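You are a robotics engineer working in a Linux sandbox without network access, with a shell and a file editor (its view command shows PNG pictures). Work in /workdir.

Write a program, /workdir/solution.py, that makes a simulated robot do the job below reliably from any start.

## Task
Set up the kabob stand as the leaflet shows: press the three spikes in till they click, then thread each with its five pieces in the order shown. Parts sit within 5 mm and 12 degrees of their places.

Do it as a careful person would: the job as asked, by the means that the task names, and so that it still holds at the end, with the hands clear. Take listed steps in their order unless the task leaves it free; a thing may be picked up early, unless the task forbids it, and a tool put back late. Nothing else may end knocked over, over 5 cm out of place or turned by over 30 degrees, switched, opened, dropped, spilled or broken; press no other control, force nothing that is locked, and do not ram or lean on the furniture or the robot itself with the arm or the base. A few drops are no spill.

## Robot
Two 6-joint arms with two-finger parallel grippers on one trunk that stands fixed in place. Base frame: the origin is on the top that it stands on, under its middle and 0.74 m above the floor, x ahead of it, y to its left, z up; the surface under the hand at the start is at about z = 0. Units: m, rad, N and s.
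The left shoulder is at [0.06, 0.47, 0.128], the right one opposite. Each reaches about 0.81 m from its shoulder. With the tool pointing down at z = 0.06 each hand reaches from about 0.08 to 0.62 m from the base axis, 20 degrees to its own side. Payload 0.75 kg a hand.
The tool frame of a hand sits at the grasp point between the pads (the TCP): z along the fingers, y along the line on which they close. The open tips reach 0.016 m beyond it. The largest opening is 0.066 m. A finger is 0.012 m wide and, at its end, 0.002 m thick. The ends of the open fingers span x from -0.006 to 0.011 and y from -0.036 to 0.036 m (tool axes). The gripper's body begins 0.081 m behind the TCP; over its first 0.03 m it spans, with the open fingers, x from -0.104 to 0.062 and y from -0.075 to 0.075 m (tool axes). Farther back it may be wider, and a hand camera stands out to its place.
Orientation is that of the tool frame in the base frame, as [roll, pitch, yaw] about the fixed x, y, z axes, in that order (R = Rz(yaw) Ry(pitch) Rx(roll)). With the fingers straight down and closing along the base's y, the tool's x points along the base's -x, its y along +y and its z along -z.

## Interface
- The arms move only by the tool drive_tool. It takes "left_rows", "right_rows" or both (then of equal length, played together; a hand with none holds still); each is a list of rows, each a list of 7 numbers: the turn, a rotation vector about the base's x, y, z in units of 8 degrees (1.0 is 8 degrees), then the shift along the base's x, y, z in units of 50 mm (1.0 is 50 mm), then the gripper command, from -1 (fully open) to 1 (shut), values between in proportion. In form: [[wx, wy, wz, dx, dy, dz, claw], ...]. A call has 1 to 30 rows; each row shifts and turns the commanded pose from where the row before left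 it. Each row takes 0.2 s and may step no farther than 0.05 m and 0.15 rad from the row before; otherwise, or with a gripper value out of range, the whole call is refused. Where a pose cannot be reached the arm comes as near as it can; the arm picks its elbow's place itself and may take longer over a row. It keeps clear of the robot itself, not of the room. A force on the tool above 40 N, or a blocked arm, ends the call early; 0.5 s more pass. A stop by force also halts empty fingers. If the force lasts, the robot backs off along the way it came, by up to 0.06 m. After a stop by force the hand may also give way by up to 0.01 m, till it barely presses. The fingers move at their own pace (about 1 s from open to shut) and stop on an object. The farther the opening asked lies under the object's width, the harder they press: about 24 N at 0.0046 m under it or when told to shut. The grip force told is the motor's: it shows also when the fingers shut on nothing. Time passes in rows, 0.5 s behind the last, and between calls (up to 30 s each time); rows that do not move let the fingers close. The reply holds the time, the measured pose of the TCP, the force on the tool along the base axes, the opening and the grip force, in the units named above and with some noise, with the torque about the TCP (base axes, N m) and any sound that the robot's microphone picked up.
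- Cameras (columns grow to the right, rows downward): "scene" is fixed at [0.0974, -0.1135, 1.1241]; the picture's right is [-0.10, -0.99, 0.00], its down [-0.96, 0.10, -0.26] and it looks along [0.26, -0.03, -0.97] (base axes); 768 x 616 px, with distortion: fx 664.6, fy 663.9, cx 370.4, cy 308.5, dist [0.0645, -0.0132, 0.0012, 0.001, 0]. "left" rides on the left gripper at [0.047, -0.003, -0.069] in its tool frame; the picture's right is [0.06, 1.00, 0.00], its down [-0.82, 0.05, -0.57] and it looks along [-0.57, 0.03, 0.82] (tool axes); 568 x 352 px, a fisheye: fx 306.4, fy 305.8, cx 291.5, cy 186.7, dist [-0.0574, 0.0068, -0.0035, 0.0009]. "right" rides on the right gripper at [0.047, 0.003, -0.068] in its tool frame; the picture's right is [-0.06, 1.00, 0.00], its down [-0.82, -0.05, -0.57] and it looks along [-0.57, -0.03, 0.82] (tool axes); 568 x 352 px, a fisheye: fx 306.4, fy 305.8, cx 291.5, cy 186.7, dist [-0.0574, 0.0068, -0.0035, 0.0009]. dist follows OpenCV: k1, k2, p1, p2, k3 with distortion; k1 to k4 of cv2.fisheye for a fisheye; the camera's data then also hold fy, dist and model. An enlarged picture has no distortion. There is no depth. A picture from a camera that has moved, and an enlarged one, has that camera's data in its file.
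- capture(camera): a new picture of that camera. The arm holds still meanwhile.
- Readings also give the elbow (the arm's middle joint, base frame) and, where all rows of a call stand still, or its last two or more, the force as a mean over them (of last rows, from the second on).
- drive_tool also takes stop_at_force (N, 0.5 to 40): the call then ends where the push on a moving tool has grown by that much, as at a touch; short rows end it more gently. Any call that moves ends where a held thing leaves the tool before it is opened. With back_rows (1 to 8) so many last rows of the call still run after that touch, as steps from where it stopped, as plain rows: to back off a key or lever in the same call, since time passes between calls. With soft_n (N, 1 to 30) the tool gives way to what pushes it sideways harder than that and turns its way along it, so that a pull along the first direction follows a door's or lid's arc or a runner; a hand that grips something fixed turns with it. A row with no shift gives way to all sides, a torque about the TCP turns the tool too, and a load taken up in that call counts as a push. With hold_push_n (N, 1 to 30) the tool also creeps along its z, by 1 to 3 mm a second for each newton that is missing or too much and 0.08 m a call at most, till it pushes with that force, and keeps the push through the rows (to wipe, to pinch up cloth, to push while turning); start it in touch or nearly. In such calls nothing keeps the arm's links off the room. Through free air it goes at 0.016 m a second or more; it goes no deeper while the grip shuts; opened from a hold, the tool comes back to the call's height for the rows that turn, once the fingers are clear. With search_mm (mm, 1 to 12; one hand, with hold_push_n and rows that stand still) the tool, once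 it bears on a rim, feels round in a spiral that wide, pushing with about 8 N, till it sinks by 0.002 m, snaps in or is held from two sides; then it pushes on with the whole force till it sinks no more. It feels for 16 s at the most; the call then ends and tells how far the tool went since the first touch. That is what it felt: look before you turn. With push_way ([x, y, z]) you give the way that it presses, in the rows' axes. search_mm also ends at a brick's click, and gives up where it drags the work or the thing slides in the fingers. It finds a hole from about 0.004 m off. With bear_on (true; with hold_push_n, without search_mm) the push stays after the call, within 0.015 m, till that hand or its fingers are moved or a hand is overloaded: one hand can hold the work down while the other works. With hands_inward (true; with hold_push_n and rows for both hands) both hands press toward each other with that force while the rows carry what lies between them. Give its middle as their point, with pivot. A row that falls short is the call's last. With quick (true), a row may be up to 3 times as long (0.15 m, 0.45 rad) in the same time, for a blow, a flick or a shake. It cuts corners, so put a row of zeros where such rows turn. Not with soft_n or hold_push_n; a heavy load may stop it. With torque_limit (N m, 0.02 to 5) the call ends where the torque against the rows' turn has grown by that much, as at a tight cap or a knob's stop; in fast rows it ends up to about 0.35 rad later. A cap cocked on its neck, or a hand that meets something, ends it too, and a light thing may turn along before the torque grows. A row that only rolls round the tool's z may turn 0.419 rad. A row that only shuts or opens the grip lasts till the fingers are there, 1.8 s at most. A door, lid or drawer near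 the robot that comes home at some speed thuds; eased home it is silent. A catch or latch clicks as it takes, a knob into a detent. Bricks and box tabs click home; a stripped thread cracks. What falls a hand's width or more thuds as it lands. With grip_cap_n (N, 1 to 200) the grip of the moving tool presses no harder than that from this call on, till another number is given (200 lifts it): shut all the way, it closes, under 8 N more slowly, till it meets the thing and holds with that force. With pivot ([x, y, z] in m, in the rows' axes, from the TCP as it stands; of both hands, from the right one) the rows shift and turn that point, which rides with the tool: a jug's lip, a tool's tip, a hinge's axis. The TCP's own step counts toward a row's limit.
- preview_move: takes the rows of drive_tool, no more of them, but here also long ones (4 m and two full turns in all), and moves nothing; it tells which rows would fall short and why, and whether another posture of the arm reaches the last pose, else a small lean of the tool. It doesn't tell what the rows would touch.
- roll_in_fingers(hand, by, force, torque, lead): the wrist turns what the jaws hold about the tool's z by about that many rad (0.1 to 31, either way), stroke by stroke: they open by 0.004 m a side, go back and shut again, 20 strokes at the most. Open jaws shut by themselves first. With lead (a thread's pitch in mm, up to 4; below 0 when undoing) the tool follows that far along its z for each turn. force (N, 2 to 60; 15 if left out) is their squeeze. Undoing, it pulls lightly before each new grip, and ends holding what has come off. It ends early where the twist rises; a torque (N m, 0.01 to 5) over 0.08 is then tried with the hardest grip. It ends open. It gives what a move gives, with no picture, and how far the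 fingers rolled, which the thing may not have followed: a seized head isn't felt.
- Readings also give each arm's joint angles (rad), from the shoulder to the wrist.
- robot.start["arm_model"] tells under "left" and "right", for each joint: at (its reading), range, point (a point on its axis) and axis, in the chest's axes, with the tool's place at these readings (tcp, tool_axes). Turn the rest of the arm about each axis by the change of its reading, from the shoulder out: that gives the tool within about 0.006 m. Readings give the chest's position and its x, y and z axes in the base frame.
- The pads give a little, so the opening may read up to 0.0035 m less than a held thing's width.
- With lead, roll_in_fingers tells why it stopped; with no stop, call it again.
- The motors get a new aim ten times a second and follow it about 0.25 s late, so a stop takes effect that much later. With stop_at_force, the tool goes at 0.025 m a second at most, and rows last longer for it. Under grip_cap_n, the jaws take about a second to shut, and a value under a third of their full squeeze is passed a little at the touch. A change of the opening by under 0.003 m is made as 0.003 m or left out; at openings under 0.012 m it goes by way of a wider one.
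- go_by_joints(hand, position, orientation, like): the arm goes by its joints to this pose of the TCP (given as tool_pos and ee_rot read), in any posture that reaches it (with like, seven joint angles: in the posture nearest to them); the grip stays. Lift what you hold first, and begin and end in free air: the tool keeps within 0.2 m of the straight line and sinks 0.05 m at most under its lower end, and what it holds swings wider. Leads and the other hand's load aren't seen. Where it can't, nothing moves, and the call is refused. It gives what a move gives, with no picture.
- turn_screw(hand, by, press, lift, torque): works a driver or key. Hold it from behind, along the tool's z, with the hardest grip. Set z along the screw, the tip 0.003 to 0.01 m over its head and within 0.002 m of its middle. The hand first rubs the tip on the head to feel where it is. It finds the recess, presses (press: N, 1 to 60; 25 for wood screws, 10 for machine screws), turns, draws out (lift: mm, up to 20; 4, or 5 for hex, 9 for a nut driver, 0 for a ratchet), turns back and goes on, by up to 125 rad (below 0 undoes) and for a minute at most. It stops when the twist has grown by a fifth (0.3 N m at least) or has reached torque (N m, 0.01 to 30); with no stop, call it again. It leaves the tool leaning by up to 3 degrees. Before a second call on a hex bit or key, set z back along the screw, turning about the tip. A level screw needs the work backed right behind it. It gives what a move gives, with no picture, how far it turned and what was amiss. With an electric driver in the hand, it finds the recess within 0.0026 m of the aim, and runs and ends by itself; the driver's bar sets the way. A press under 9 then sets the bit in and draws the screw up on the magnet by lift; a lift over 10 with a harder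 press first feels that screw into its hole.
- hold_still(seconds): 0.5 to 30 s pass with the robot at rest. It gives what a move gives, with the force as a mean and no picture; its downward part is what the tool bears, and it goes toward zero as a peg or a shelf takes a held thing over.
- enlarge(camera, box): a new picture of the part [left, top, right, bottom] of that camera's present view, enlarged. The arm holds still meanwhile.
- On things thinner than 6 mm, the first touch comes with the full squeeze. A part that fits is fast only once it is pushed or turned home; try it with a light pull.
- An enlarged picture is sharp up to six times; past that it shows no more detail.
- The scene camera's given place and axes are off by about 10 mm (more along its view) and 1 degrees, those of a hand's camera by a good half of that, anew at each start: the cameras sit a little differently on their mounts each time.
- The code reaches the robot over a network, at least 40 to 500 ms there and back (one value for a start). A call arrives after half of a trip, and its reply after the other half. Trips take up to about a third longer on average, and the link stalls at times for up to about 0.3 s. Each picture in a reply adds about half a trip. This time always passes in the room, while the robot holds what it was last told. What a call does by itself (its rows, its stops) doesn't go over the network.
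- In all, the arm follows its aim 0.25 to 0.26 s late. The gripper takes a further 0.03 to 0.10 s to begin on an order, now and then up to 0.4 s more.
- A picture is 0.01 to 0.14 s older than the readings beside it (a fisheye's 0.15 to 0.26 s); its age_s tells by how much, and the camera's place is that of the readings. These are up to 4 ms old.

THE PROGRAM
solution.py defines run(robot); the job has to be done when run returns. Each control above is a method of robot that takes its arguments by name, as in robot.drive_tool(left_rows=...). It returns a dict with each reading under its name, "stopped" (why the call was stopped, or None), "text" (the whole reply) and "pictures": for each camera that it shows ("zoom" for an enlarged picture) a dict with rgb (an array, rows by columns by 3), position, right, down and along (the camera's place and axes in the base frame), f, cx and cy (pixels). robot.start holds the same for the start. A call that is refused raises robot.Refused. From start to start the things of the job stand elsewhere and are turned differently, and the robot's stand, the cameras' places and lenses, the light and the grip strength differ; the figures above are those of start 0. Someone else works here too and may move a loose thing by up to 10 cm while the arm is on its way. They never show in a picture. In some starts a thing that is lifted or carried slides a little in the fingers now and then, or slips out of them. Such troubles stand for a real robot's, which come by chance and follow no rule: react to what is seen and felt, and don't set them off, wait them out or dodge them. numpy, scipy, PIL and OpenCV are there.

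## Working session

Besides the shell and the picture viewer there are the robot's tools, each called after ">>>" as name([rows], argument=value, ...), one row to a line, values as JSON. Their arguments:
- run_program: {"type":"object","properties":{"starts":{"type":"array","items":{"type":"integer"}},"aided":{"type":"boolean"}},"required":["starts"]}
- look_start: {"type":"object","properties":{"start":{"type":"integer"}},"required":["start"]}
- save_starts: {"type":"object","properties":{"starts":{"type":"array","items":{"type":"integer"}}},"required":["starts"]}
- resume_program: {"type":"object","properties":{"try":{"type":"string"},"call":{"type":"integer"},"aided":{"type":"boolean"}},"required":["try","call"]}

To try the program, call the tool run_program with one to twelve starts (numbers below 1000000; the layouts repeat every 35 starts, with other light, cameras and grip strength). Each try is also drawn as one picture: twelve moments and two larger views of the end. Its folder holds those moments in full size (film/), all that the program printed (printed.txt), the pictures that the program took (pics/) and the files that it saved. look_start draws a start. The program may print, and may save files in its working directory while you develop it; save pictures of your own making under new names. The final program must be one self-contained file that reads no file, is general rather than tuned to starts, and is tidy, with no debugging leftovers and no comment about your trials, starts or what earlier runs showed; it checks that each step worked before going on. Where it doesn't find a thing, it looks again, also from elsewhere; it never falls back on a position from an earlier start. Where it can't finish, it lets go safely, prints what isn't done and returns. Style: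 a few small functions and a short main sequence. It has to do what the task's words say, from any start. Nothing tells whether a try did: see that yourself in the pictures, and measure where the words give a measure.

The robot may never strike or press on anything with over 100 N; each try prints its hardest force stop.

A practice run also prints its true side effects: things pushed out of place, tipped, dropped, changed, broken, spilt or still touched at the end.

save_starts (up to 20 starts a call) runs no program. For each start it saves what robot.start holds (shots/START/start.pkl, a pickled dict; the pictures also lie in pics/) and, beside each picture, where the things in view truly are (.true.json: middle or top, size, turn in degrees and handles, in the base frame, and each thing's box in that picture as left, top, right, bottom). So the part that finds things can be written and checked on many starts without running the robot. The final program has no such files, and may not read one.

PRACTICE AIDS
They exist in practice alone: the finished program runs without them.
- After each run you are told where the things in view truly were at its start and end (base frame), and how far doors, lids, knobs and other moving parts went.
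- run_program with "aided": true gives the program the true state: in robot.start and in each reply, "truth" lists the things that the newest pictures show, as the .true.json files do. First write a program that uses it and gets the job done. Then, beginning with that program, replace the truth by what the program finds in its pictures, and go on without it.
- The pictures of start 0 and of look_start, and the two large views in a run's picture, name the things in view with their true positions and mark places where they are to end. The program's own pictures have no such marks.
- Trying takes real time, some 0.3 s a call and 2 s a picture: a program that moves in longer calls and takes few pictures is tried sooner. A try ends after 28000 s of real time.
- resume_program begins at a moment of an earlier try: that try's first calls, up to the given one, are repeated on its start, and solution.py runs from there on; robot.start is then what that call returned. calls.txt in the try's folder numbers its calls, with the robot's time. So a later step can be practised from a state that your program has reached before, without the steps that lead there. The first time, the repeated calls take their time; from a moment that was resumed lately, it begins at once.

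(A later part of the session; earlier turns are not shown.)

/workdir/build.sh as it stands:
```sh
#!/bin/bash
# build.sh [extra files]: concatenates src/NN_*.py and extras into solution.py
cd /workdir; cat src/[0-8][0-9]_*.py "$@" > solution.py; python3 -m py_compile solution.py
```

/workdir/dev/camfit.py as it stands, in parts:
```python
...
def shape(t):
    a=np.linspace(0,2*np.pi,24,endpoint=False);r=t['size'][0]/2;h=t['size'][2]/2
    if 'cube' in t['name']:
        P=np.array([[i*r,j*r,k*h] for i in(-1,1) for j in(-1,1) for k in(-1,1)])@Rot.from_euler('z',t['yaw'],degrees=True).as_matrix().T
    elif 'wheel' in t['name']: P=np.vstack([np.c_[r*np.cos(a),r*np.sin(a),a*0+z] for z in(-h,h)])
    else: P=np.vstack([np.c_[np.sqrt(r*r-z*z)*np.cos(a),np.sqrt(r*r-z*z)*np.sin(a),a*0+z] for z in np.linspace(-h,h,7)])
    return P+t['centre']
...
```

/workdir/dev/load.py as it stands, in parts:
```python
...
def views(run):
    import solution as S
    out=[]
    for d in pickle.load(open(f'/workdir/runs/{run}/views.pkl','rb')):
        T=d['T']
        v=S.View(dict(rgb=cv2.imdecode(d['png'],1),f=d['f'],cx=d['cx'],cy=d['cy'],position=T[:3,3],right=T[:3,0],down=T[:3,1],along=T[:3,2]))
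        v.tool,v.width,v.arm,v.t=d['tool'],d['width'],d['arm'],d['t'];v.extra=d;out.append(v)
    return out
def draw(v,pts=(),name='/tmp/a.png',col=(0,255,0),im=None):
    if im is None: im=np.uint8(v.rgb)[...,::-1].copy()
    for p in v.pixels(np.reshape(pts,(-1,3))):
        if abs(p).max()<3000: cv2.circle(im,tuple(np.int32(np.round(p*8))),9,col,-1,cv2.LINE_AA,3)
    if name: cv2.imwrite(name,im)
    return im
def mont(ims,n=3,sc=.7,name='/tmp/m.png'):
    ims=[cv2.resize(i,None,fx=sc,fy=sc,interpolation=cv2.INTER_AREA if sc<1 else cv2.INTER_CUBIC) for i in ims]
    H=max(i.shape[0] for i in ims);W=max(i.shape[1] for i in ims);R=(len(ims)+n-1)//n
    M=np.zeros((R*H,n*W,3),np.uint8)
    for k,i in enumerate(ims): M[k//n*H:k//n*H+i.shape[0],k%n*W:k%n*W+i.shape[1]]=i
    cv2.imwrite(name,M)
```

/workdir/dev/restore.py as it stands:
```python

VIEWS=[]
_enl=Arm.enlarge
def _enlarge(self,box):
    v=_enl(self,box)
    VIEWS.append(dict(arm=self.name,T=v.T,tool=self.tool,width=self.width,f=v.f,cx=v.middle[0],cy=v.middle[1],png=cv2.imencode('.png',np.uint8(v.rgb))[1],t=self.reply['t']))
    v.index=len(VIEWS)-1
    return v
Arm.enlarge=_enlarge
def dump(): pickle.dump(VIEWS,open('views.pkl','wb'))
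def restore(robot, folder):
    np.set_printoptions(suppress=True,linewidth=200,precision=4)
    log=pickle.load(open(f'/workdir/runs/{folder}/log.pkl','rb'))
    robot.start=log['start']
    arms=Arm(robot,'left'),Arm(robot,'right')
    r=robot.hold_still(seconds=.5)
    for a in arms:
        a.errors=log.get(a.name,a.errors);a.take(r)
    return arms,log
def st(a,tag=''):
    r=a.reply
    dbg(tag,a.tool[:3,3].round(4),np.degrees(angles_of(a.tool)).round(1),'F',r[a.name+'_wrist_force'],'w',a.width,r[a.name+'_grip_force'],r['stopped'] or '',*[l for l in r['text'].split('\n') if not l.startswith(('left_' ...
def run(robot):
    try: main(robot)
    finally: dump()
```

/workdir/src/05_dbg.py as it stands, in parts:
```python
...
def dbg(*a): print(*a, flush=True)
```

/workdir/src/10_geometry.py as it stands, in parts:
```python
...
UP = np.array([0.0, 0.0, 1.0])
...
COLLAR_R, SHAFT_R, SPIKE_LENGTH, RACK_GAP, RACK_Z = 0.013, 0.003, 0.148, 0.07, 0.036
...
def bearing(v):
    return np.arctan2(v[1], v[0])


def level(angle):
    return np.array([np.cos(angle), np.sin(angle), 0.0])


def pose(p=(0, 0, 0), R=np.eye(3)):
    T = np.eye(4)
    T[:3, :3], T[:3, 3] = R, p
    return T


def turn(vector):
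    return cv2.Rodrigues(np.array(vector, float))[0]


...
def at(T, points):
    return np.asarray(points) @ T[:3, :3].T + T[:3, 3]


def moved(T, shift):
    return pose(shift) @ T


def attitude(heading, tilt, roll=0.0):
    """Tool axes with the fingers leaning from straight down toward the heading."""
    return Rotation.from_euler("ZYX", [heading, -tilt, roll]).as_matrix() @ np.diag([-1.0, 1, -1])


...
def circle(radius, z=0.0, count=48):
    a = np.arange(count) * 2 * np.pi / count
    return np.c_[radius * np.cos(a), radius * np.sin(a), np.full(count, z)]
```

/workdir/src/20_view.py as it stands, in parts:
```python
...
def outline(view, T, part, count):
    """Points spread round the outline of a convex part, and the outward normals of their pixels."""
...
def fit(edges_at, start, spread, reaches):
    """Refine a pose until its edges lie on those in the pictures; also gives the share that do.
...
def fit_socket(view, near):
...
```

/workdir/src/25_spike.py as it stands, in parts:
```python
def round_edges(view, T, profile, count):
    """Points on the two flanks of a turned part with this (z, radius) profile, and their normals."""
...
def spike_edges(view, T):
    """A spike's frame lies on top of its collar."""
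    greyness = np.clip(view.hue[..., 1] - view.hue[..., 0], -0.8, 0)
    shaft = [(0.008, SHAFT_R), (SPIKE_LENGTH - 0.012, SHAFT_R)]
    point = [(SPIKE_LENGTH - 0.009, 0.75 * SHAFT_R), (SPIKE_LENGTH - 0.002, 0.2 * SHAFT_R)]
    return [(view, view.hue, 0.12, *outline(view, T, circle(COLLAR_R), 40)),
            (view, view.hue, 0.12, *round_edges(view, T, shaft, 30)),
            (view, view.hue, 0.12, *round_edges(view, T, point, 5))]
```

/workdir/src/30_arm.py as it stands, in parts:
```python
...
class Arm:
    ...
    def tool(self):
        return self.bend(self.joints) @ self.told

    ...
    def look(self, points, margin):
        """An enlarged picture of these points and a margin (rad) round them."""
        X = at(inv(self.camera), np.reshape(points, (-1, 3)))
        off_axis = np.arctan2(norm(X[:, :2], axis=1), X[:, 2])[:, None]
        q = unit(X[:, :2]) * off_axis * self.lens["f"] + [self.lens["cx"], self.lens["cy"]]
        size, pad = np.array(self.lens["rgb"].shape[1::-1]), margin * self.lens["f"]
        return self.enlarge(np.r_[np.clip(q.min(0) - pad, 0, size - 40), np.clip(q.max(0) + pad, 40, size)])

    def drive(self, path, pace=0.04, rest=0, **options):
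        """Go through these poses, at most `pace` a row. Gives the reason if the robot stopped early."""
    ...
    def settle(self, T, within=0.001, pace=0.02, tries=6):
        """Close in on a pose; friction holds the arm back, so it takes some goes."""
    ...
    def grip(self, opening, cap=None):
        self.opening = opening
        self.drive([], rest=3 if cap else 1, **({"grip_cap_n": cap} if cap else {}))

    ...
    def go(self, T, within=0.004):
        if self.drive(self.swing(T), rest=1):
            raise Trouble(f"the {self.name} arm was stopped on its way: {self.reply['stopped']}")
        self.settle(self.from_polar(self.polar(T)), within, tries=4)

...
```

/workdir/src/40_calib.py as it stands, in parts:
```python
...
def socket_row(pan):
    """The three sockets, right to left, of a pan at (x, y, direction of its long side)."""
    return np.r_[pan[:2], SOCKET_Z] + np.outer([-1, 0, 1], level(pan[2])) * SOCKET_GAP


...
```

View /tmp/m.png

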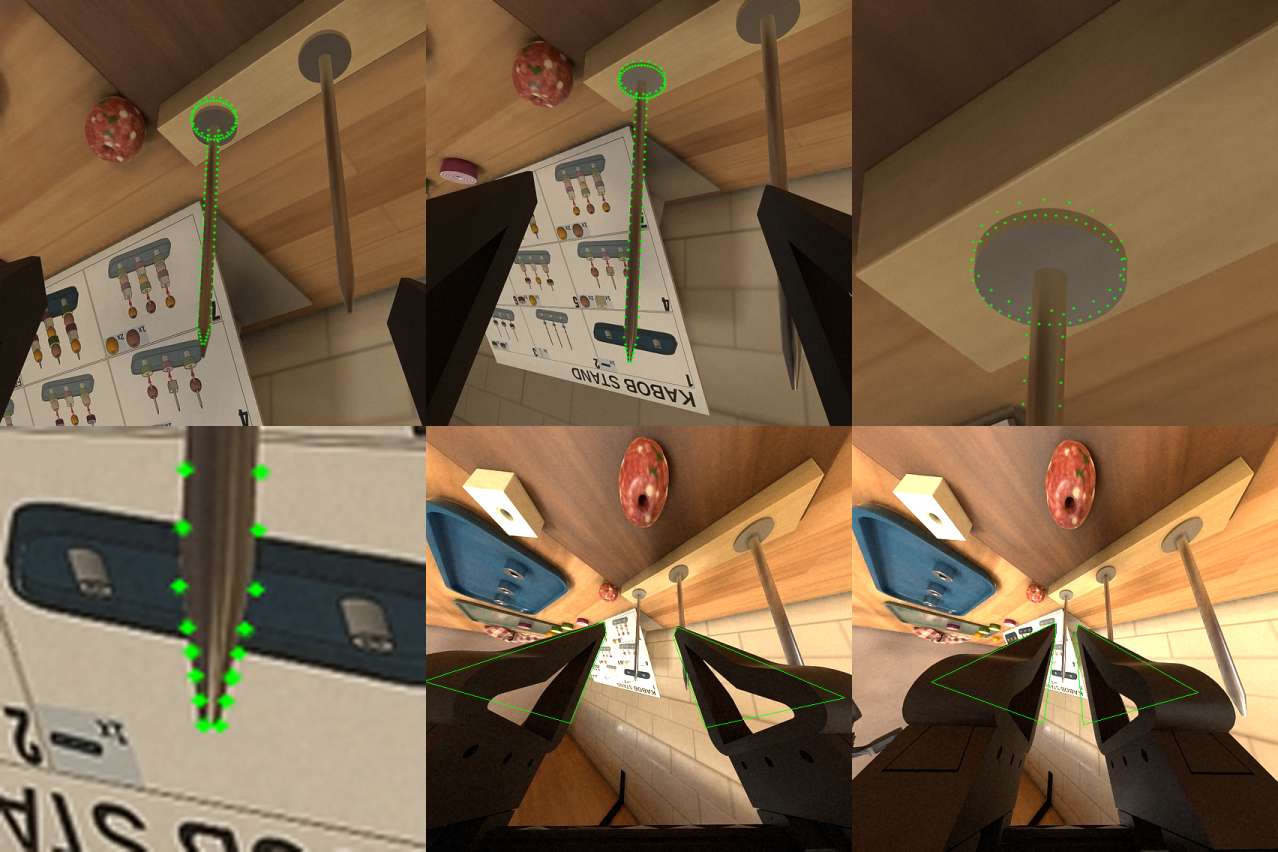

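```bash
cd /workdir && python3 - <<'E'
s=open('src/25_spike.py').read()
a=s.index('    greyness');b=s.index('    shaft =')
s=s[:a]+s[b:]
s=s.replace('''            (view, view.hue, 0.12, *round_edges(view, T, shaft, 30)),''','''            (view, view.hue, 0.12, *outline(view, T, np.r_[circle(COLLAR_R), circle(COLLAR_R, -0.003)], 40)),
            (view, view.hue, 0.12, *round_edges(view, T, shaft, 30)),''')
open('src/25_spike.py','w').write(s)
E
cat > dev/exp3.py <<'E'

def main(robot):
    (L,R),log=restore(robot,'009_start0')
    sp=np.array([.507,.21,.035]);h=bearing(sp-L.shoulder)
    A=attitude(h,.7)
    L.go(pose(sp*[1,1,0]-.07*level(h)+.24*UP,A))
    L.go(pose(sp*[1,1,0]-.05*level(h)+.16*UP,A))
    v=L.look([sp,sp+.15*UP],.15)
    S,sh=fit(lambda T:spike_edges(v,T),pose(sp),[.01,.01,.001]+[.02]*3,[.005,.003,.0015,.001]);dbg('spike',S[:3,3],S[:3,2],sh)
    L.grip(.024)
    G=pose(at(S,[0,0,.085]),A)
    L.settle(G,.001);st(L,'at')
    v=L.look([sp,sp+.15*UP],.15)
    S,sh=fit(lambda T:spike_edges(v,T),S,[.01,.01,.001]+[.02]*3,[.003,.0015,.001]);dbg('spike',S[:3,3],S[:3,2],sh)
    L.grip(0);st(L,'shut')
    v=L.look([sp,sp+.15*UP],.15)
    H=inv(L.tool)@S
    for k in range(3):
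        L.drive([moved(G,UP*.015*(k+1))],.008);st(L,'up')
    def held(H):
        v=L.look(at(L.tool@H,[[0,0,-.02],[0,0,.1]]),.15)
        S,sh=fit(lambda T:spike_edges(v,T),L.tool@H,[.003]*3+[.05]*3,[.005,.003,.0015,.001]);dbg('held',at(inv(L.tool),S[:3,3]),(inv(L.tool)@S)[:3,2],sh)
        return inv(L.tool)@S
    dbg('pred',H[:3,3],H[:3,2])
    H=held(H)
    L.drive([moved(G,UP*.08)],.02)
    so=socket_row(log['pan'])[2];h2=bearing(so-L.shoulder)
    P=pose(so+UP*(.085+.08),attitude(h2,.7))
    L.go(P);st(L,'over');H=held(H)
    L.go(moved(P,-.045*UP));st(L,'over');H=held(H)
    v=L.look([so,so+.04*UP],.15)
    dbg(so,fit_socket(v,so),(L.tool@H)[:3,3],(L.tool@H)[:3,2])
    pickle.dump(dict(H=H,so=so),open('state.pkl','wb'))
E
./build.sh dev/restore.py dev/exp3.py
```

```text
(no output)
```

>>> resume_program(try="009_start0", call=83)

```text
start 0: the program ran to its end; ended at 156 s after 29 calls; force stops 0; side effects: stand spike is still touched; picture: runs/012_start0/film.png
truly, at the start (base frame, m): iron drip pan middle [0.347, -0.149, 0.013], turned -97.0 degrees; zucchini wheel middle [0.488, -0.413, 0.014], turned -97.0 degrees; beef meatball middle [0.32, 0.169, 0.028], turned -10.0 degrees; red onion wheel middle [0.525, -0.223, 0.009], turned 171.0 degrees; paneer cube middle [0.345, 0.253, 0.025], turned 145.0 degrees; yellow tomato middle [0.159, -0.189, 0.015], turned 128.0 degrees; red onion wheel middle [0.39, -0.485, 0.013], turned -88.0 degrees; paneer cube middle [0.4, 0.292, 0.013], turned 75.0 degrees; yellow tomato middle [0.583, -0.567, 0.015], turned 136.0 degrees; zucchini wheel middle [0.506, -0.328, 0.01], turned -60.0 degrees; beef meatball middle [0.42, 0.145, 0.028], turned -88.0 degrees; zucchini wheel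 middle [0.175, -0.271, 0.01], turned 61.0 degrees; beef meatball middle [0.48, 0.013, 0.018], turned -67.0 degrees; red onion wheel middle [0.14, -0.35, 0.009], turned -71.0 degrees; paneer cube middle [0.354, 0.043, 0.025], turned 138.0 degrees; yellow tomato middle [0.489, -0.532, 0.019], turned 109.0 degrees
truly, at the end (base frame, m): iron drip pan middle [0.347, -0.149, 0.013], turned -97.0 degrees; zucchini wheel middle [0.488, -0.413, 0.014], turned -97.0 degrees; beef meatball middle [0.32, 0.169, 0.028], turned -10.0 degrees; red onion wheel middle [0.525, -0.223, 0.009], turned 171.0 degrees; paneer cube middle [0.345, 0.253, 0.025], turned 145.0 degrees; yellow tomato middle [0.159, -0.189, 0.015], turned 128.0 degrees; red onion wheel middle [0.39, -0.485, 0.013], turned -88.0 degrees; paneer cube middle [0.4, 0.292, 0.013], turned 75.0 degrees; yellow tomato middle [0.583, -0.567, 0.015], turned 136.0 degrees; zucchini wheel middle [0.506, -0.328, 0.01], turned -60.0 degrees; beef meatball middle [0.42, 0.145, 0.028], turned -88.0 degrees; zucchini wheel middle [0.175, -0.271, 0.01], turned 61.0 degrees; beef meatball middle [0.48, 0.013, 0.018], turned -67.0 degrees; red onion wheel middle [0.14, -0.35, 0.009], turned -71.0 degrees; paneer cube middle [0.354, 0.043, 0.025], turned 138.0 degrees; yellow tomato middle [0.489, -0.532, 0.019], turned 109.0 degrees
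spike [0.5083 0.2092 0.0346] [0.0105 0.0018 0.9999] 0.8607719
at [0.509  0.2087 0.1191] [-30.5  39.7  -0.1] F [0.5, -0.8, -1.7] w 0.0237 0.1  left joints allow a turn about the tool's z of: [2.967, -2.967]
spike [0.5099 0.2098 0.0345] [0.0139 0.0016 0.9999] 0.5072056
shut [0.5093 0.209  0.1186] [-30.6  39.8   0.1] F [3.3, -1.5, 0.5] w 0.0044 24.1  left joints allow a turn about the tool's z of: [2.967, -2.967]
up [0.5083 0.2105 0.1239] [-29.8  38.9  -0.2] F [1.6, -0.2, -3.5] w 0.0044 24.1  left joints allow a turn about the tool's z of: [2.967, -2.967]
up [0.5092 0.2077 0.1516] [-30.5  40.1   0. ] F [0.9, -0.2, -2.9] w 0.0044 24.0  left joints allow a turn about the tool's z of: [2.967, -2.967]
up [0.5092 0.2064 0.164 ] [-30.9  40.2   0.2] F [0.2, 0.1, -2.8] w 0.0044 24.0  left joints allow a turn about the tool's z of: [2.967, -2.967]
pred [0.0537 0.0008 0.0647] [-0.6488  0.0103 -0.7609]
held [0.0511 0.0005 0.0651] [-0.644   0.0052 -0.765 ] 0.48412877
over [ 0.3589 -0.0747  0.1907] [-61.1  40.2  -0.3] F [1.6, -1.2, 1.6] w 0.0044 24.1  left joints allow a turn about the tool's z of: [2.967, -2.967]
held [0.051  0.0013 0.0653] [-0.641   0.0041 -0.7675] 0.5100321
over [ 0.3584 -0.0739  0.1431] [-61.5  40.    0.4] F [-1.4, 1.0, 0.2] w 0.0044 24.1  left joints allow a turn about the tool's z of: [2.967, -2.967]
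held [0.0509 0.0011 0.0655] [-0.6393  0.0044 -0.769 ] 0.51690286
[ 0.3593 -0.0743  0.026 ] (array([ 0.3593, -0.0743,  0.026 ]), np.float32(0.0)) [ 0.3612 -0.076   0.0602] [-0.0029  0.0044  1.    ]
```

```bash
cd /workdir && cat > dev/t.py <<'E'
import sys;sys.path.insert(0,'dev')
from load import *
V=views('012_start0')
mont([draw(v) for v in V[1:]],3,.7)
E
python3 dev/t.py; tail -3 runs/012_start0/calls.txt
```

```text
110 155.8 s drive_tool
111 155.9 s enlarge
112 156.1 s enlarge
```

View /tmp/m.png

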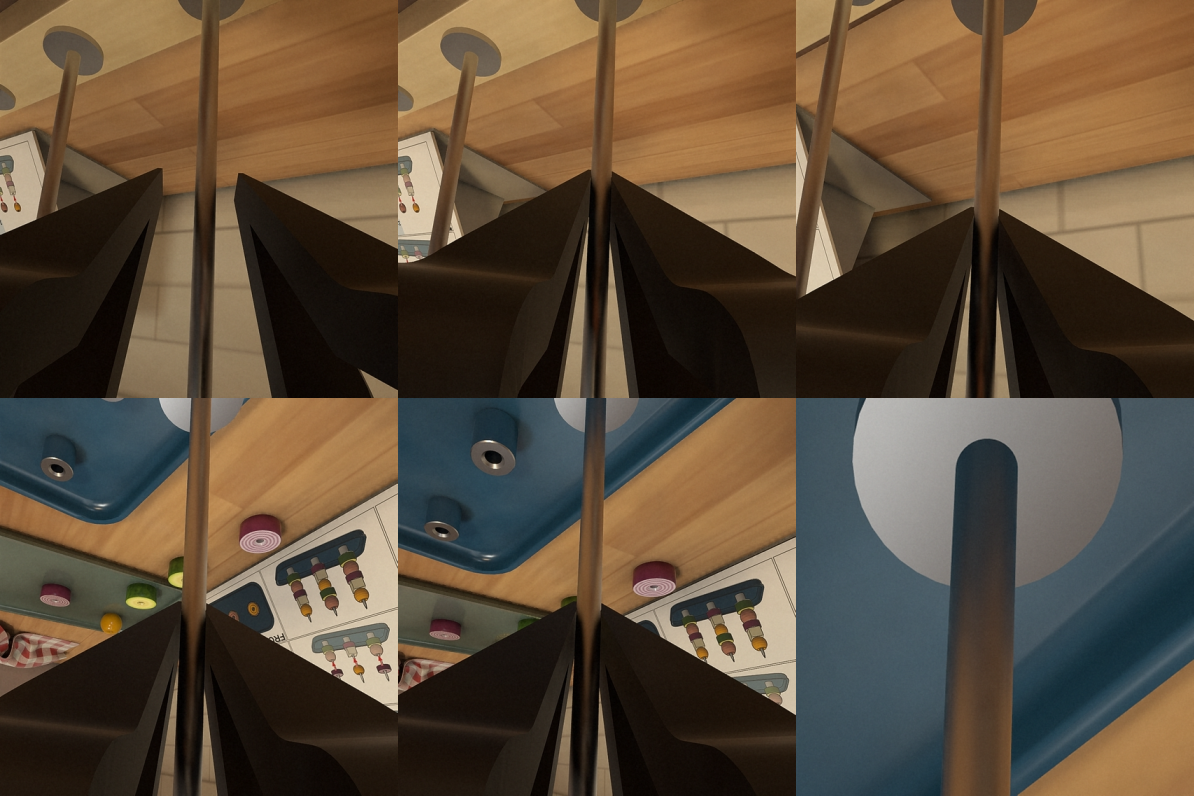

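```bash
cd /workdir && sed -i "s/if not l.startswith(('left_','right_','t:','chest'))/if not l.startswith(('left_','right_','t:','chest','left joints','right joints'))/" dev/restore.py && cat > dev/exp3.py <<'E'

def main(robot):
    (L,R),log=restore(robot,'009_start0')
    L.opening=0
    d=pickle.load(open('/workdir/runs/012_start0/state.pkl','rb'));H,so=d['H'],d['so']
    def want(z):
        S=L.tool@H
        return pose(so+z*UP,turn(np.cross(S[:3,2],UP))@S[:3,:3])@inv(H)
    L.settle(want(.025),.0007);st(L,'hover');dbg((L.tool@H)[:3,3]-so)
    for k in range(16):
        z=(L.tool@H)[2,3]-so[2]
        L.drive([moved(L.tool,-.004*UP)],.004,rest=2);st(L,'dn');dbg('    ',(L.tool@H)[:3,3]-so,L.reply.get('left_mean force'))
        if L.reply['left_wrist_force'][2]>30:break
    dbg(L.reply['text'],list(L.reply))
    L.look([so,so+.1*UP],.3)
E
./build.sh dev/restore.py dev/exp3.py
```

```text
(no output)
```

>>> resume_program(try="012_start0", call=112)

```text
start 0: the program ran to its end; ended at 184 s after 24 calls; force stops 0; side effects: stand spike is still touched; picture: runs/013_start0/film.png
truly, at the start (base frame, m): iron drip pan middle [0.347, -0.149, 0.013], turned -97.0 degrees; zucchini wheel middle [0.488, -0.413, 0.014], turned -97.0 degrees; beef meatball middle [0.32, 0.169, 0.028], turned -10.0 degrees; red onion wheel middle [0.525, -0.223, 0.009], turned 171.0 degrees; paneer cube middle [0.345, 0.253, 0.025], turned 145.0 degrees; yellow tomato middle [0.159, -0.189, 0.015], turned 128.0 degrees; red onion wheel middle [0.39, -0.485, 0.013], turned -88.0 degrees; paneer cube middle [0.4, 0.292, 0.013], turned 75.0 degrees; yellow tomato middle [0.583, -0.567, 0.015], turned 136.0 degrees; zucchini wheel middle [0.506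, -0.328, 0.01], turned -60.0 degrees; beef meatball middle [0.42, 0.145, 0.028], turned -88.0 degrees; zucchini wheel middle [0.175, -0.271, 0.01], turned 61.0 degrees; beef meatball middle [0.48, 0.013, 0.018], turned -67.0 degrees; red onion wheel middle [0.14, -0.35, 0.009], turned -71.0 degrees; paneer cube middle [0.354, 0.043, 0.025], turned 138.0 degrees; yellow tomato middle [0.489, -0.532, 0.019], turned 109.0 degrees
truly, at the end (base frame, m): iron drip pan middle [0.347, -0.149, 0.013], turned -97.0 degrees; zucchini wheel middle [0.488, -0.413, 0.014], turned -97.0 degrees; beef meatball middle [0.32, 0.169, 0.028], turned -10.0 degrees; red onion wheel middle [0.525, -0.223, 0.009], turned 171.0 degrees; paneer cube middle [0.345, 0.253, 0.025], turned 145.0 degrees; yellow tomato middle [0.159, -0.189, 0.015], turned 128.0 degrees; red onion wheel middle [0.39, -0.485, 0.013], turned -88.0 degrees; paneer cube middle [0.4, 0.292, 0.013], turned 75.0 degrees; yellow tomato middle [0.583, -0.567, 0.015], turned 136.0 degrees; zucchini wheel middle [0.506, -0.328, 0.01], turned -60.0 degrees; beef meatball middle [0.42, 0.145, 0.028], turned -88.0 degrees; zucchini wheel middle [0.175, -0.271, 0.01], turned 61.0 degrees; beef meatball middle [0.48, 0.013, 0.018], turned -67.0 degrees; red onion wheel middle [0.14, -0.35, 0.009], turned -71.0 degrees; paneer cube middle [0.354, 0.043, 0.025], turned 138.0 degrees; yellow tomato middle [0.489, -0.532, 0.019], turned 109.0 degrees
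61.3  41.    0.2] F [0.8, -1.3, 6.2] w 0.0044 24.4 
     [ 0.0035 -0.0037  0.0042] [0.6, -0.49, 6.08]
dn [ 0.3601 -0.0755  0.1126] [-61.2  41.6   0.3] F [1.0, -2.9, 9.9] w 0.0044 24.0 
     [ 0.0046 -0.0053  0.0039] [1.18, -1.87, 9.56]
dn [ 0.3604 -0.0761  0.1127] [-61.2  42.1   0.2] F [0.5, -1.2, 11.4] w 0.0044 24.1 
     [ 0.0053 -0.0065  0.004 ] [0.57, -0.56, 10.33]
dn [ 0.3606 -0.0767  0.1122] [-60.9  42.5   0. ] F [0.5, -1.7, 12.6] w 0.0044 24.1 
     [ 0.0055 -0.0077  0.0036] [0.8, -1.26, 12.32]
dn [ 0.3606 -0.0773  0.1124] [-60.9  42.9   0. ] F [0.8, -1.0, 14.1] w 0.0044 24.2 
     [ 0.0058 -0.0088  0.0038] [0.96, -1.21, 13.73]
dn [ 0.3609 -0.0778  0.1121] [-61.   43.3   0.1] F [0.1, 0.3, 15.1] w 0.0044 24.0 
     [ 0.0065 -0.0097  0.0036] [0.09, -0.34, 14.71]
dn [ 0.3619 -0.0785  0.1116] [-61.   43.7   0.2] F [0.0, -1.4, 16.4] w 0.0044 23.6 
     [ 0.0078 -0.011   0.0032] [-0.11, 0.08, 15.88]
dn [ 0.362  -0.0782  0.1084] [-61.1  43.8   0.2] F [0.0, -0.2, 16.1] w 0.0044 24.3 
     [ 0.008  -0.0108 -0.    ] [0.32, -0.88, 16.17]
dn [ 0.3624 -0.0793  0.1028] [-60.9  43.7   0.1] F [-0.8, -0.8, 16.1] w 0.0044 23.9 
     [ 0.0082 -0.0119 -0.0057] [-0.16, -0.06, 16.16]
t: 184.2
left_tool_pos: [0.3604, -0.0755, 0.1011]
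left_ee_rot: [3.059, 0.723, 1.984]
left_wrist_force: [-0.8, -0.8, 16.1]
left_mean force: [-0.16, -0.06, 16.16]
left_wrist_torque: [0.07, 0.12, 0.0]
left_width: 0.0044
left_grip_force: 23.9
left_joint angles: [1.077, 0.552, 0.0, 1.365, -0.061, 0.501, -0.007]
left_elbow: [0.159, 0.287, 0.3519]
right_tool_pos: [0.2467, -0.442, 0.2772]
right_ee_rot: [3.129, -0.019, -3.114]
right_wrist_force: [-0.8, -0.5, -0.3]
right_mean force: [-0.08, 0.0, 0.18]
right_wrist_torque: [-0.03, 0.02, 0.02]
right_width: 0.0659
right_grip_force: 0.1
right_joint angles: [0.133, -0.534, 0.0, 1.902, 0.016, 1.791, 0.106]
right_elbow: [-0.041, -0.4831, 0.4169]
left joints allow a turn about the tool's z of: [2.967, -2.967]
chest position: [0.0001, -0.0001, 0.1282]
chest axes: [[1.0, 0.0, 0.0002], [0.0, 1.0, 0.0], [-0.0002, 0.0, 1.0]] ['stopped', 'text', 't', 'left_tool_pos', 'left_ee_rot', 'left_wrist_force', 'left_mean force', 'left_wrist_torque', 'left_width', 'left_grip_force', 'left_joint angles', 'left_elbow', 'right_tool_pos', 'right_ee_rot', 'right_wrist_force', 'right_mean force', 'right_wrist_torque', 'right_width', 'right_grip_force', 'right_joint angles', 'right_elbow', "left joints allow a turn about the tool's z of", 'chest position', 'chest axes', 'pictures']
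```

```bash
cd /workdir && head -20 runs/013_start0/printed.txt; cat > dev/t.py <<'E'
import sys;sys.path.insert(0,'dev')
from load import *
V=views('013_start0')
import os
mont([draw(V[0]),cv2.imread(sorted(glob.glob('runs/013_start0/film/*'))[-1])],2,.9)
E
python3 dev/t.py; ls runs/013_start0/film
```

```text
hover [ 0.3573 -0.0725  0.1321] [-61.4  39.6   0.3] F [-0.6, 0.5, -0.5] w 0.0044 23.9 
[0.0004 0.0003 0.0232]
dn [ 0.3578 -0.0724  0.1322] [-61.4  39.7   0.4] F [-0.4, 2.0, -0.1] w 0.0044 24.1 
     [0.0011 0.0003 0.0233] [-0.67, 0.96, 0.64]
dn [ 0.3576 -0.0727  0.1293] [-61.4  39.9   0.3] F [1.0, -1.5, 1.1] w 0.0044 23.5 
     [ 0.0009 -0.0004  0.0205] [0.39, -0.51, 1.33]
dn [ 0.3579 -0.0731  0.1278] [-61.5  40.2   0.3] F [-0.8, -0.7, 1.3] w 0.0044 23.3 
     [ 0.0014 -0.001   0.019 ] [0.3, -0.68, 1.14]
dn [ 0.3578 -0.0728  0.1232] [-61.5  40.2   0.3] F [0.0, -0.1, 0.8] w 0.0044 24.1 
     [ 0.0013 -0.0007  0.0144] [-0.25, -0.28, 1.41]
dn [ 0.3579 -0.0727  0.1196] [-61.4  40.1   0.3] F [0.2, -0.7, 0.3] w 0.0044 23.4 
     [ 0.0013 -0.0006  0.0108] [0.16, -0.09, 1.03]
dn [ 0.3577 -0.0725  0.1164] [-61.4  40.2   0.3] F [0.2, 0.3, 1.9] w 0.0044 24.4 
     [ 0.0013 -0.0005  0.0075] [0.53, -0.49, 1.4]
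dn [ 0.3587 -0.0737  0.1131] [-61.4  40.3   0.3] F [0.3, -0.4, 2.7] w 0.0044 23.7 
     [ 0.0023 -0.0018  0.0043] [0.09, 0.22, 2.95]
dn [ 0.3595 -0.0747  0.1129] [-61.3  41.    0.2] F [0.8, -1.3, 6.2] w 0.0044 24.4 
     [ 0.0035 -0.0037  0.0042] [0.6, -0.49, 6.08]
dn [ 0.3601 -0.0755  0.1126] [-61.2  41.6   0.3] F [1.0, -2.9, 9.9] w 0.0044 24.0 
     [ 0.0046 -0.0053  0.0039] [1.18, -1.87, 9.56]
00_124s.png
01_133s.png
02_133s.png
03_141s.png
04_149s.png
05_149s.png
06_157s.png
07_157s.png
08_166s.png
09_176s.png
10_176s.png
11_184s.png
```

View /tmp/m.png

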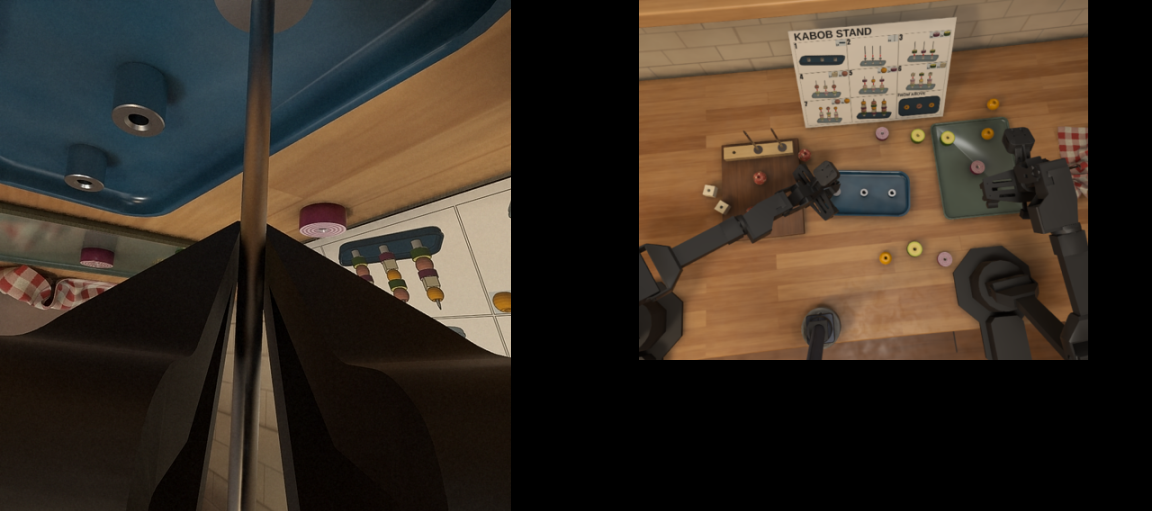

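```bash
cd /workdir && cat > dev/exp3.py <<'E'

def main(robot):
    (L,R),log=restore(robot,'009_start0')
    L.opening=0
    d=pickle.load(open('/workdir/runs/012_start0/state.pkl','rb'));H,so=d['H'],d['so']
    h=np.radians(-61)
    L.grip(.024);st(L,'open')
    L.settle(pose(so+.07*UP-.08*level(h),attitude(h,1.0)),.003);st(L,'back')
    v=L.look([so],.1);v=L.look([so,so+.15*UP],.1)
    S,sh=fit(lambda T:spike_edges(v,T),pose(so+.004*UP),[.003]*3+[.03]*3,[.003,.0015,.001]);dbg('spike',S[:3,3]-so,S[:3,2],sh)
    A=attitude(h,np.radians(46))
    G=pose(so+.004*UP,A)@pose([-.006,0,-.016])
    L.settle(moved(G,.01*UP),.001);st(L,'at')
    L.grip(0);st(L,'shut');v=L.look([so,so+.1*UP],.1)
    for k in range(14):
        T=G.copy();T[2,3]=L.tool[2,3]-.006
        L.drive([T],.004,rest=2);st(L,'dn')
        if L.reply['left_wrist_force'][2]>30 or 'click' in L.reply['text']:break
    dbg([(k,v) for k,v in L.reply.items() if not k.startswith(('left','right','chest','text'))])
    L.look([so,so+.1*UP],.3)
    L.opening=.024
    L.settle(pose(so+.07*UP-.08*level(h),attitude(h,1.0)),.003);st(L,'back')
    v=L.look([so],.1);v=L.look([so,so+.15*UP],.1)
E
./build.sh dev/restore.py dev/exp3.py; tail -3 runs/013_start0/calls.txt
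```

```text
134 182.9 s drive_tool
135 184.2 s drive_tool
136 184.3 s enlarge
```

>>> resume_program(try="013_start0", call=126)

```text
start 0: the program ran to its end; ended at 206 s after 33 calls; force stops 1, the hardest at 50 N; side effects: none; picture: runs/014_start0/film.png
truly, at the start (base frame, m): iron drip pan middle [0.347, -0.149, 0.013], turned -97.0 degrees; zucchini wheel middle [0.488, -0.413, 0.014], turned -97.0 degrees; beef meatball middle [0.32, 0.169, 0.028], turned -10.0 degrees; red onion wheel middle [0.525, -0.223, 0.009], turned 171.0 degrees; paneer cube middle [0.345, 0.253, 0.025], turned 145.0 degrees; yellow tomato middle [0.159, -0.189, 0.015], turned 128.0 degrees; red onion wheel middle [0.39, -0.485, 0.013], turned -88.0 degrees; paneer cube middle [0.4, 0.292, 0.013], turned 75.0 degrees; yellow tomato middle [0.583, -0.567, 0.015], turned 136.0 degrees; zucchini wheel middle [0.506, -0.328, 0.01], turned -60.0 degrees; beef meatball middle [0.42, 0.145, 0.028], turned -88.0 degrees; zucchini wheel middle [0.175, -0.271, 0.01], turned 61.0 degrees; beef meatball middle [0.48, 0.013, 0.018], turned -67.0 degrees; red onion wheel middle [0.14, -0.35, 0.009], turned -71.0 degrees; paneer cube middle [0.354, 0.043, 0.025], turned 138.0 degrees; yellow tomato middle [0.489, -0.532, 0.019], turned 109.0 degrees
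truly, at the end (base frame, m): iron drip pan middle [0.347, -0.149, 0.013], turned -97.0 degrees; zucchini wheel middle [0.488, -0.413, 0.014], turned -97.0 degrees; beef meatball middle [0.32, 0.169, 0.028], turned -10.0 degrees; red onion wheel middle [0.525, -0.223, 0.009], turned 171.0 degrees; paneer cube middle [0.345, 0.253, 0.025], turned 145.0 degrees; yellow tomato middle [0.159, -0.189, 0.015], turned 128.0 degrees; red onion wheel middle [0.39, -0.485, 0.013], turned -88.0 degrees; paneer cube middle [0.4, 0.292, 0.013], turned 75.0 degrees; yellow tomato middle [0.583, -0.567, 0.015], turned 136.0 degrees; zucchini wheel middle [0.506, -0.328, 0.01], turned -60.0 degrees; beef meatball middle [0.42, 0.145, 0.028], turned -88.0 degrees; zucchini wheel middle [0.175, -0.271, 0.01], turned 61.0 degrees; beef meatball middle [0.48, 0.013, 0.018], turned -67.0 degrees; red onion wheel middle [0.14, -0.35, 0.009], turned -71.0 degrees; paneer cube middle [0.354, 0.043, 0.025], turned 138.0 degrees; yellow tomato middle [0.489, -0.532, 0.019], turned 109.0 degrees
open [ 0.3583 -0.0731  0.1105] [-61.3  40.5   0.2] F [0.1, -1.6, 2.4] w 0.0237 0.1 
back [ 0.3205 -0.0038  0.0961] [-60.   57.4  -0.3] F [2.5, -3.8, -1.7] w 0.0237 0.0 
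spike [0.0027 0.0019 0.0034] [-0.018  -0.0102  0.9998] 0.7185581
at [ 0.3563 -0.0667  0.0523] [-60.7  45.9  -0.2] F [2.8, -6.2, -1.5] w 0.0237 0.1 
shut [ 0.3556 -0.0668  0.0519] [-60.4  45.7  -0.6] F [0.3, -1.3, -0.3] w 0.0048 24.3 
dn [ 0.3561 -0.067   0.0527] [-60.9  46.2   0.1] F [-0.1, -0.1, -0.2] w 0.0048 24.2 
dn [ 0.3562 -0.0673  0.0526] [-61.   46.7   0.2] F [-1.6, 2.8, 1.4] w 0.0048 24.2 
dn [ 0.3565 -0.0678  0.0521] [-61.1  46.7   0.1] F [-5.7, 9.6, 5.3] w 0.0048 23.9 
dn [ 0.3568 -0.0683  0.0522] [-60.9  46.3   0. ] F [-8.0, 15.9, 12.2] w 0.0048 23.8 
dn [ 0.3572 -0.0694  0.0511] [-61.   46.5   0. ] F [-9.3, 18.2, 16.3] w 0.0048 24.2 
dn [ 0.3575 -0.0697  0.0506] [-60.8  46.7  -0.1] F [-8.1, 15.8, 16.9] w 0.0048 24.1 
dn [ 0.3578 -0.0702  0.0503] [-61.  47.  -0.] F [-4.1, 9.3, 15.6] w 0.0048 24.2 
dn [ 0.3573 -0.0689  0.0483] [-60.5  46.8  -0.3] F [-3.9, 8.9, 19.3] w 0.0048 23.7  heard: snap
dn [ 0.3574 -0.069   0.0483] [-60.5  46.4   0. ] F [-6.1, 12.2, 21.6] w 0.0048 23.9 
dn [ 0.3575 -0.0699  0.047 ] [-60.9  46.6   0.1] F [-4.1, 11.2, 23.8] w 0.0048 23.9 
dn [ 0.3577 -0.0703  0.0458] [-61.1  46.6   0.3] F [-3.4, 7.3, 23.9] w 0.0048 24.4 
dn [ 0.3579 -0.0703  0.045 ] [-61.5  47.    0.3] F [-0.8, 3.9, 25.4] w 0.0048 23.9 
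dn [ 0.358  -0.0702  0.0448] [-61.3  47.    0.3] F [-0.1, 2.5, 27.3] w 0.0044 24.2 
dn [ 0.3581 -0.0702  0.0448] [-61.   46.9  -0.1] F [0.9, 0.9, 28.8] w 0.0044 23.6 
[('stopped', None), ('t', 204.4), ('pictures', {})]
back [ 0.3284 -0.0455  0.0243] [-63.2  46.    0.6] F [-1.5, 2.9, 0.0] w 0.0237 0.0 stopped in row 4 (left hand): the force on the tool passed its limit at 50 N (the readings are from after the stop); the commanded pose is now the measured one left hand out of reach, approached as far as the arm can: row 4 (row 4: the arm can't take that pose from this posture; short by 0.005 m and 0.017 rad) stops so far: 1, the hardest at 50 N stopped in row 4 (left hand): the force on the tool passed its limit at 50 N (the readings are from after the stop); the commanded pose is now the measured one
```

```bash
cd /workdir && cat > dev/t.py <<'E'
import sys;sys.path.insert(0,'dev')
from load import *
V=views('014_start0')
mont([draw(v) for v in V[:4]],4,.55)
E
python3 dev/t.py; grep -n -i "heard" runs/014_start0/calls.txt | head
```

```text
(no output)
```

View /tmp/m.png

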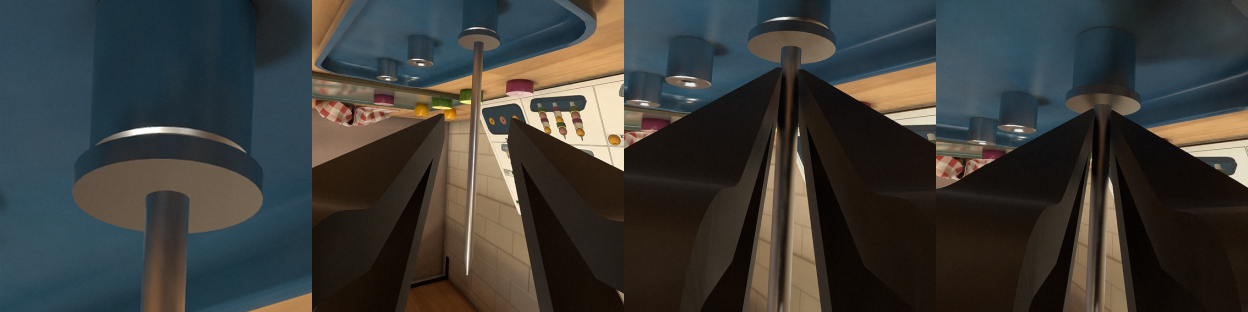

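```bash
cd /workdir && cat > dev/col2.py <<'E'
import json,pickle,numpy as np,cv2
K=['zucchini wheel','red onion wheel','beef meatball','yellow tomato','paneer cube','iron drip pan']
def hue(rgb):
    L=np.log(cv2.GaussianBlur(np.float32(rgb),(0,0),.8)+6)
    return np.dstack([L[...,0]-L[...,1],L[...,2]-L[...,1],L.mean(2)])
def wood(h):
    h=h.reshape(-1,3)[::7]
    m=np.array([.33,-.38,4.6])
    for w in (.2,.1,.06,.06):
        m=np.median(h[np.linalg.norm((h-m)*[1,1,.25],axis=1)<w],0)
    return m
if __name__=='__main__':
  D={k:[] for k in K};W=[]
  for i in range(35):
    d=pickle.load(open(f'shots/{i}/start.pkl','rb'))
    for c in ['scene','left','right']:
        h=hue(d['pictures'][c]['rgb']);w=wood(h);W.append(w)
        for t in json.load(open(f'shots/{i}/pics/000_{c}.true.json'))['things']:
            if t['name'] not in K: continue
            l,tp,r,b=t['box'];ww,hh=r-l,b-tp
            if l<2 or tp<2 or r>h.shape[1]-2 or b>h.shape[0]-2 or min(ww,hh)<12: continue
            y,x=np.indices(h.shape[:2]);q=np.hypot((x-(l+r)/2)/ww*2,(y-(tp+b)/2)/hh*2)
            p=h[q<.6]-w
            if np.mean(p[:,2]<-1.3)>.25 and 'pan' not in t['name'][-4:]: continue
            D[t['name']].append((p,i,c))
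  np.set_printoptions(precision=2,suppress=True,linewidth=200)
  print('wood',np.percentile(W,[0,10,50,90,100],axis=0).T)
  im=np.full((700,1400,3),255,np.uint8)
  for k,col in zip(K,[(0,160,0),(200,0,200),(0,0,200),(0,170,255),(100,100,100),(255,100,0)]):
    m=np.array([np.median(p,0) for p,_,_ in D[k]]);print(k,len(m),np.percentile(m,[2,10,50,90,98],axis=0).T)
    for a in m:
        cv2.circle(im,(int(400+a[0]*450),int(230-a[1]*250)),2,col,-1);cv2.circle(im,(int(1100+(a[0]+a[1])*200),int(250-a[2]*250)),2,col,-1)
  cv2.circle(im,(400,230),6,(0,0,0),2);cv2.circle(im,(1100,250),6,(0,0,0),2)
  cv2.imwrite('/tmp/m.png',cv2.resize(im,None,fx=.8,fy=.8,interpolation=cv2.INTER_AREA))
E
python3 dev/col2.py
```

```text
Traceback (most recent call last):
  File "/workdir/dev/col2.py", line 20, in <module>
    l,tp,r,b=t['box'];ww,hh=r-l,b-tp
             ~^^^^^^^
KeyError: 'box'
```

View /tmp/m.png

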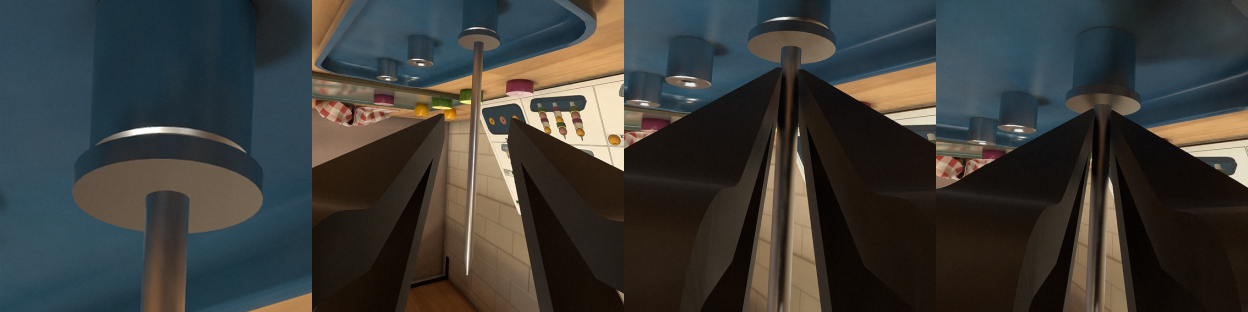

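```bash
cd /workdir && python3 -c "
import json;print(json.load(open('shots/0/pics/000_left.true.json'))['things'][0])"; k=$(python3 -c "
import json;print([k for k in json.load(open('shots/0/pics/000_left.true.json'))['things'][0] if 'box' in k][0])"); sed -i "s/t\['box'\]/t['$k']/" dev/col2.py; python3 dev/col2.py
```

```text
{'name': 'iron drip pan', 'centre': [0.347, -0.149, 0.013], 'size': [0.26, 0.13, 0.026], 'yaw': -97.0, 'tilt': 0, 'foot_top_z': [0.0, 0.026], 'box': [-5, -32, 201, 161]}Traceback (most recent call last):
  File "/workdir/dev/col2.py", line 20, in <module>
    l,tp,r,b=t['box'];ww,hh=r-l,b-tp
             ~^^^^^^^
KeyError: 'box'
```

```bash
cd /workdir && sed -i "s/if t\['name'\] not in K: continue/if t['name'] not in K or 'box' not in t: continue/" dev/col2.py; python3 dev/col2.py
```

```text
wood [[ 0.22  0.29  0.33  0.38  0.43]
 [-0.5  -0.45 -0.41 -0.34 -0.26]
 [ 4.15  4.48  4.66  4.79  4.96]]
zucchini wheel 174 [[-0.36 -0.32 -0.23 -0.2  -0.17]
 [-0.45 -0.29 -0.16 -0.04  0.01]
 [-1.03 -0.13  0.31  0.51  0.66]]
red onion wheel 166 [[-0.18 -0.16 -0.1  -0.06 -0.  ]
 [ 0.31  0.37  0.43  0.46  0.47]
 [-0.14  0.1   0.36  0.57  0.66]]
beef meatball 197 [[ 0.18  0.22  0.27  0.32  0.36]
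 [ 0.01  0.13  0.2   0.25  0.28]
 [-0.67 -0.42 -0.18 -0.01  0.1 ]]
yellow tomato 148 [[-0.03 -0.01  0.05  0.1   0.14]
 [-1.71 -1.56 -1.18 -0.64 -0.4 ]
 [-0.68 -0.55 -0.27  0.12  0.2 ]]
paneer cube 172 [[-0.27 -0.26 -0.23 -0.18 -0.12]
 [ 0.02  0.16  0.24  0.27  0.3 ]
 [ 0.06  0.16  0.5   0.65  0.73]]
iron drip pan 67 [[-0.7  -0.67 -0.5  -0.31 -0.24]
 [ 0.32  0.41  0.54  0.61  0.62]
 [-0.66 -0.53 -0.34 -0.09  0.16]]
```

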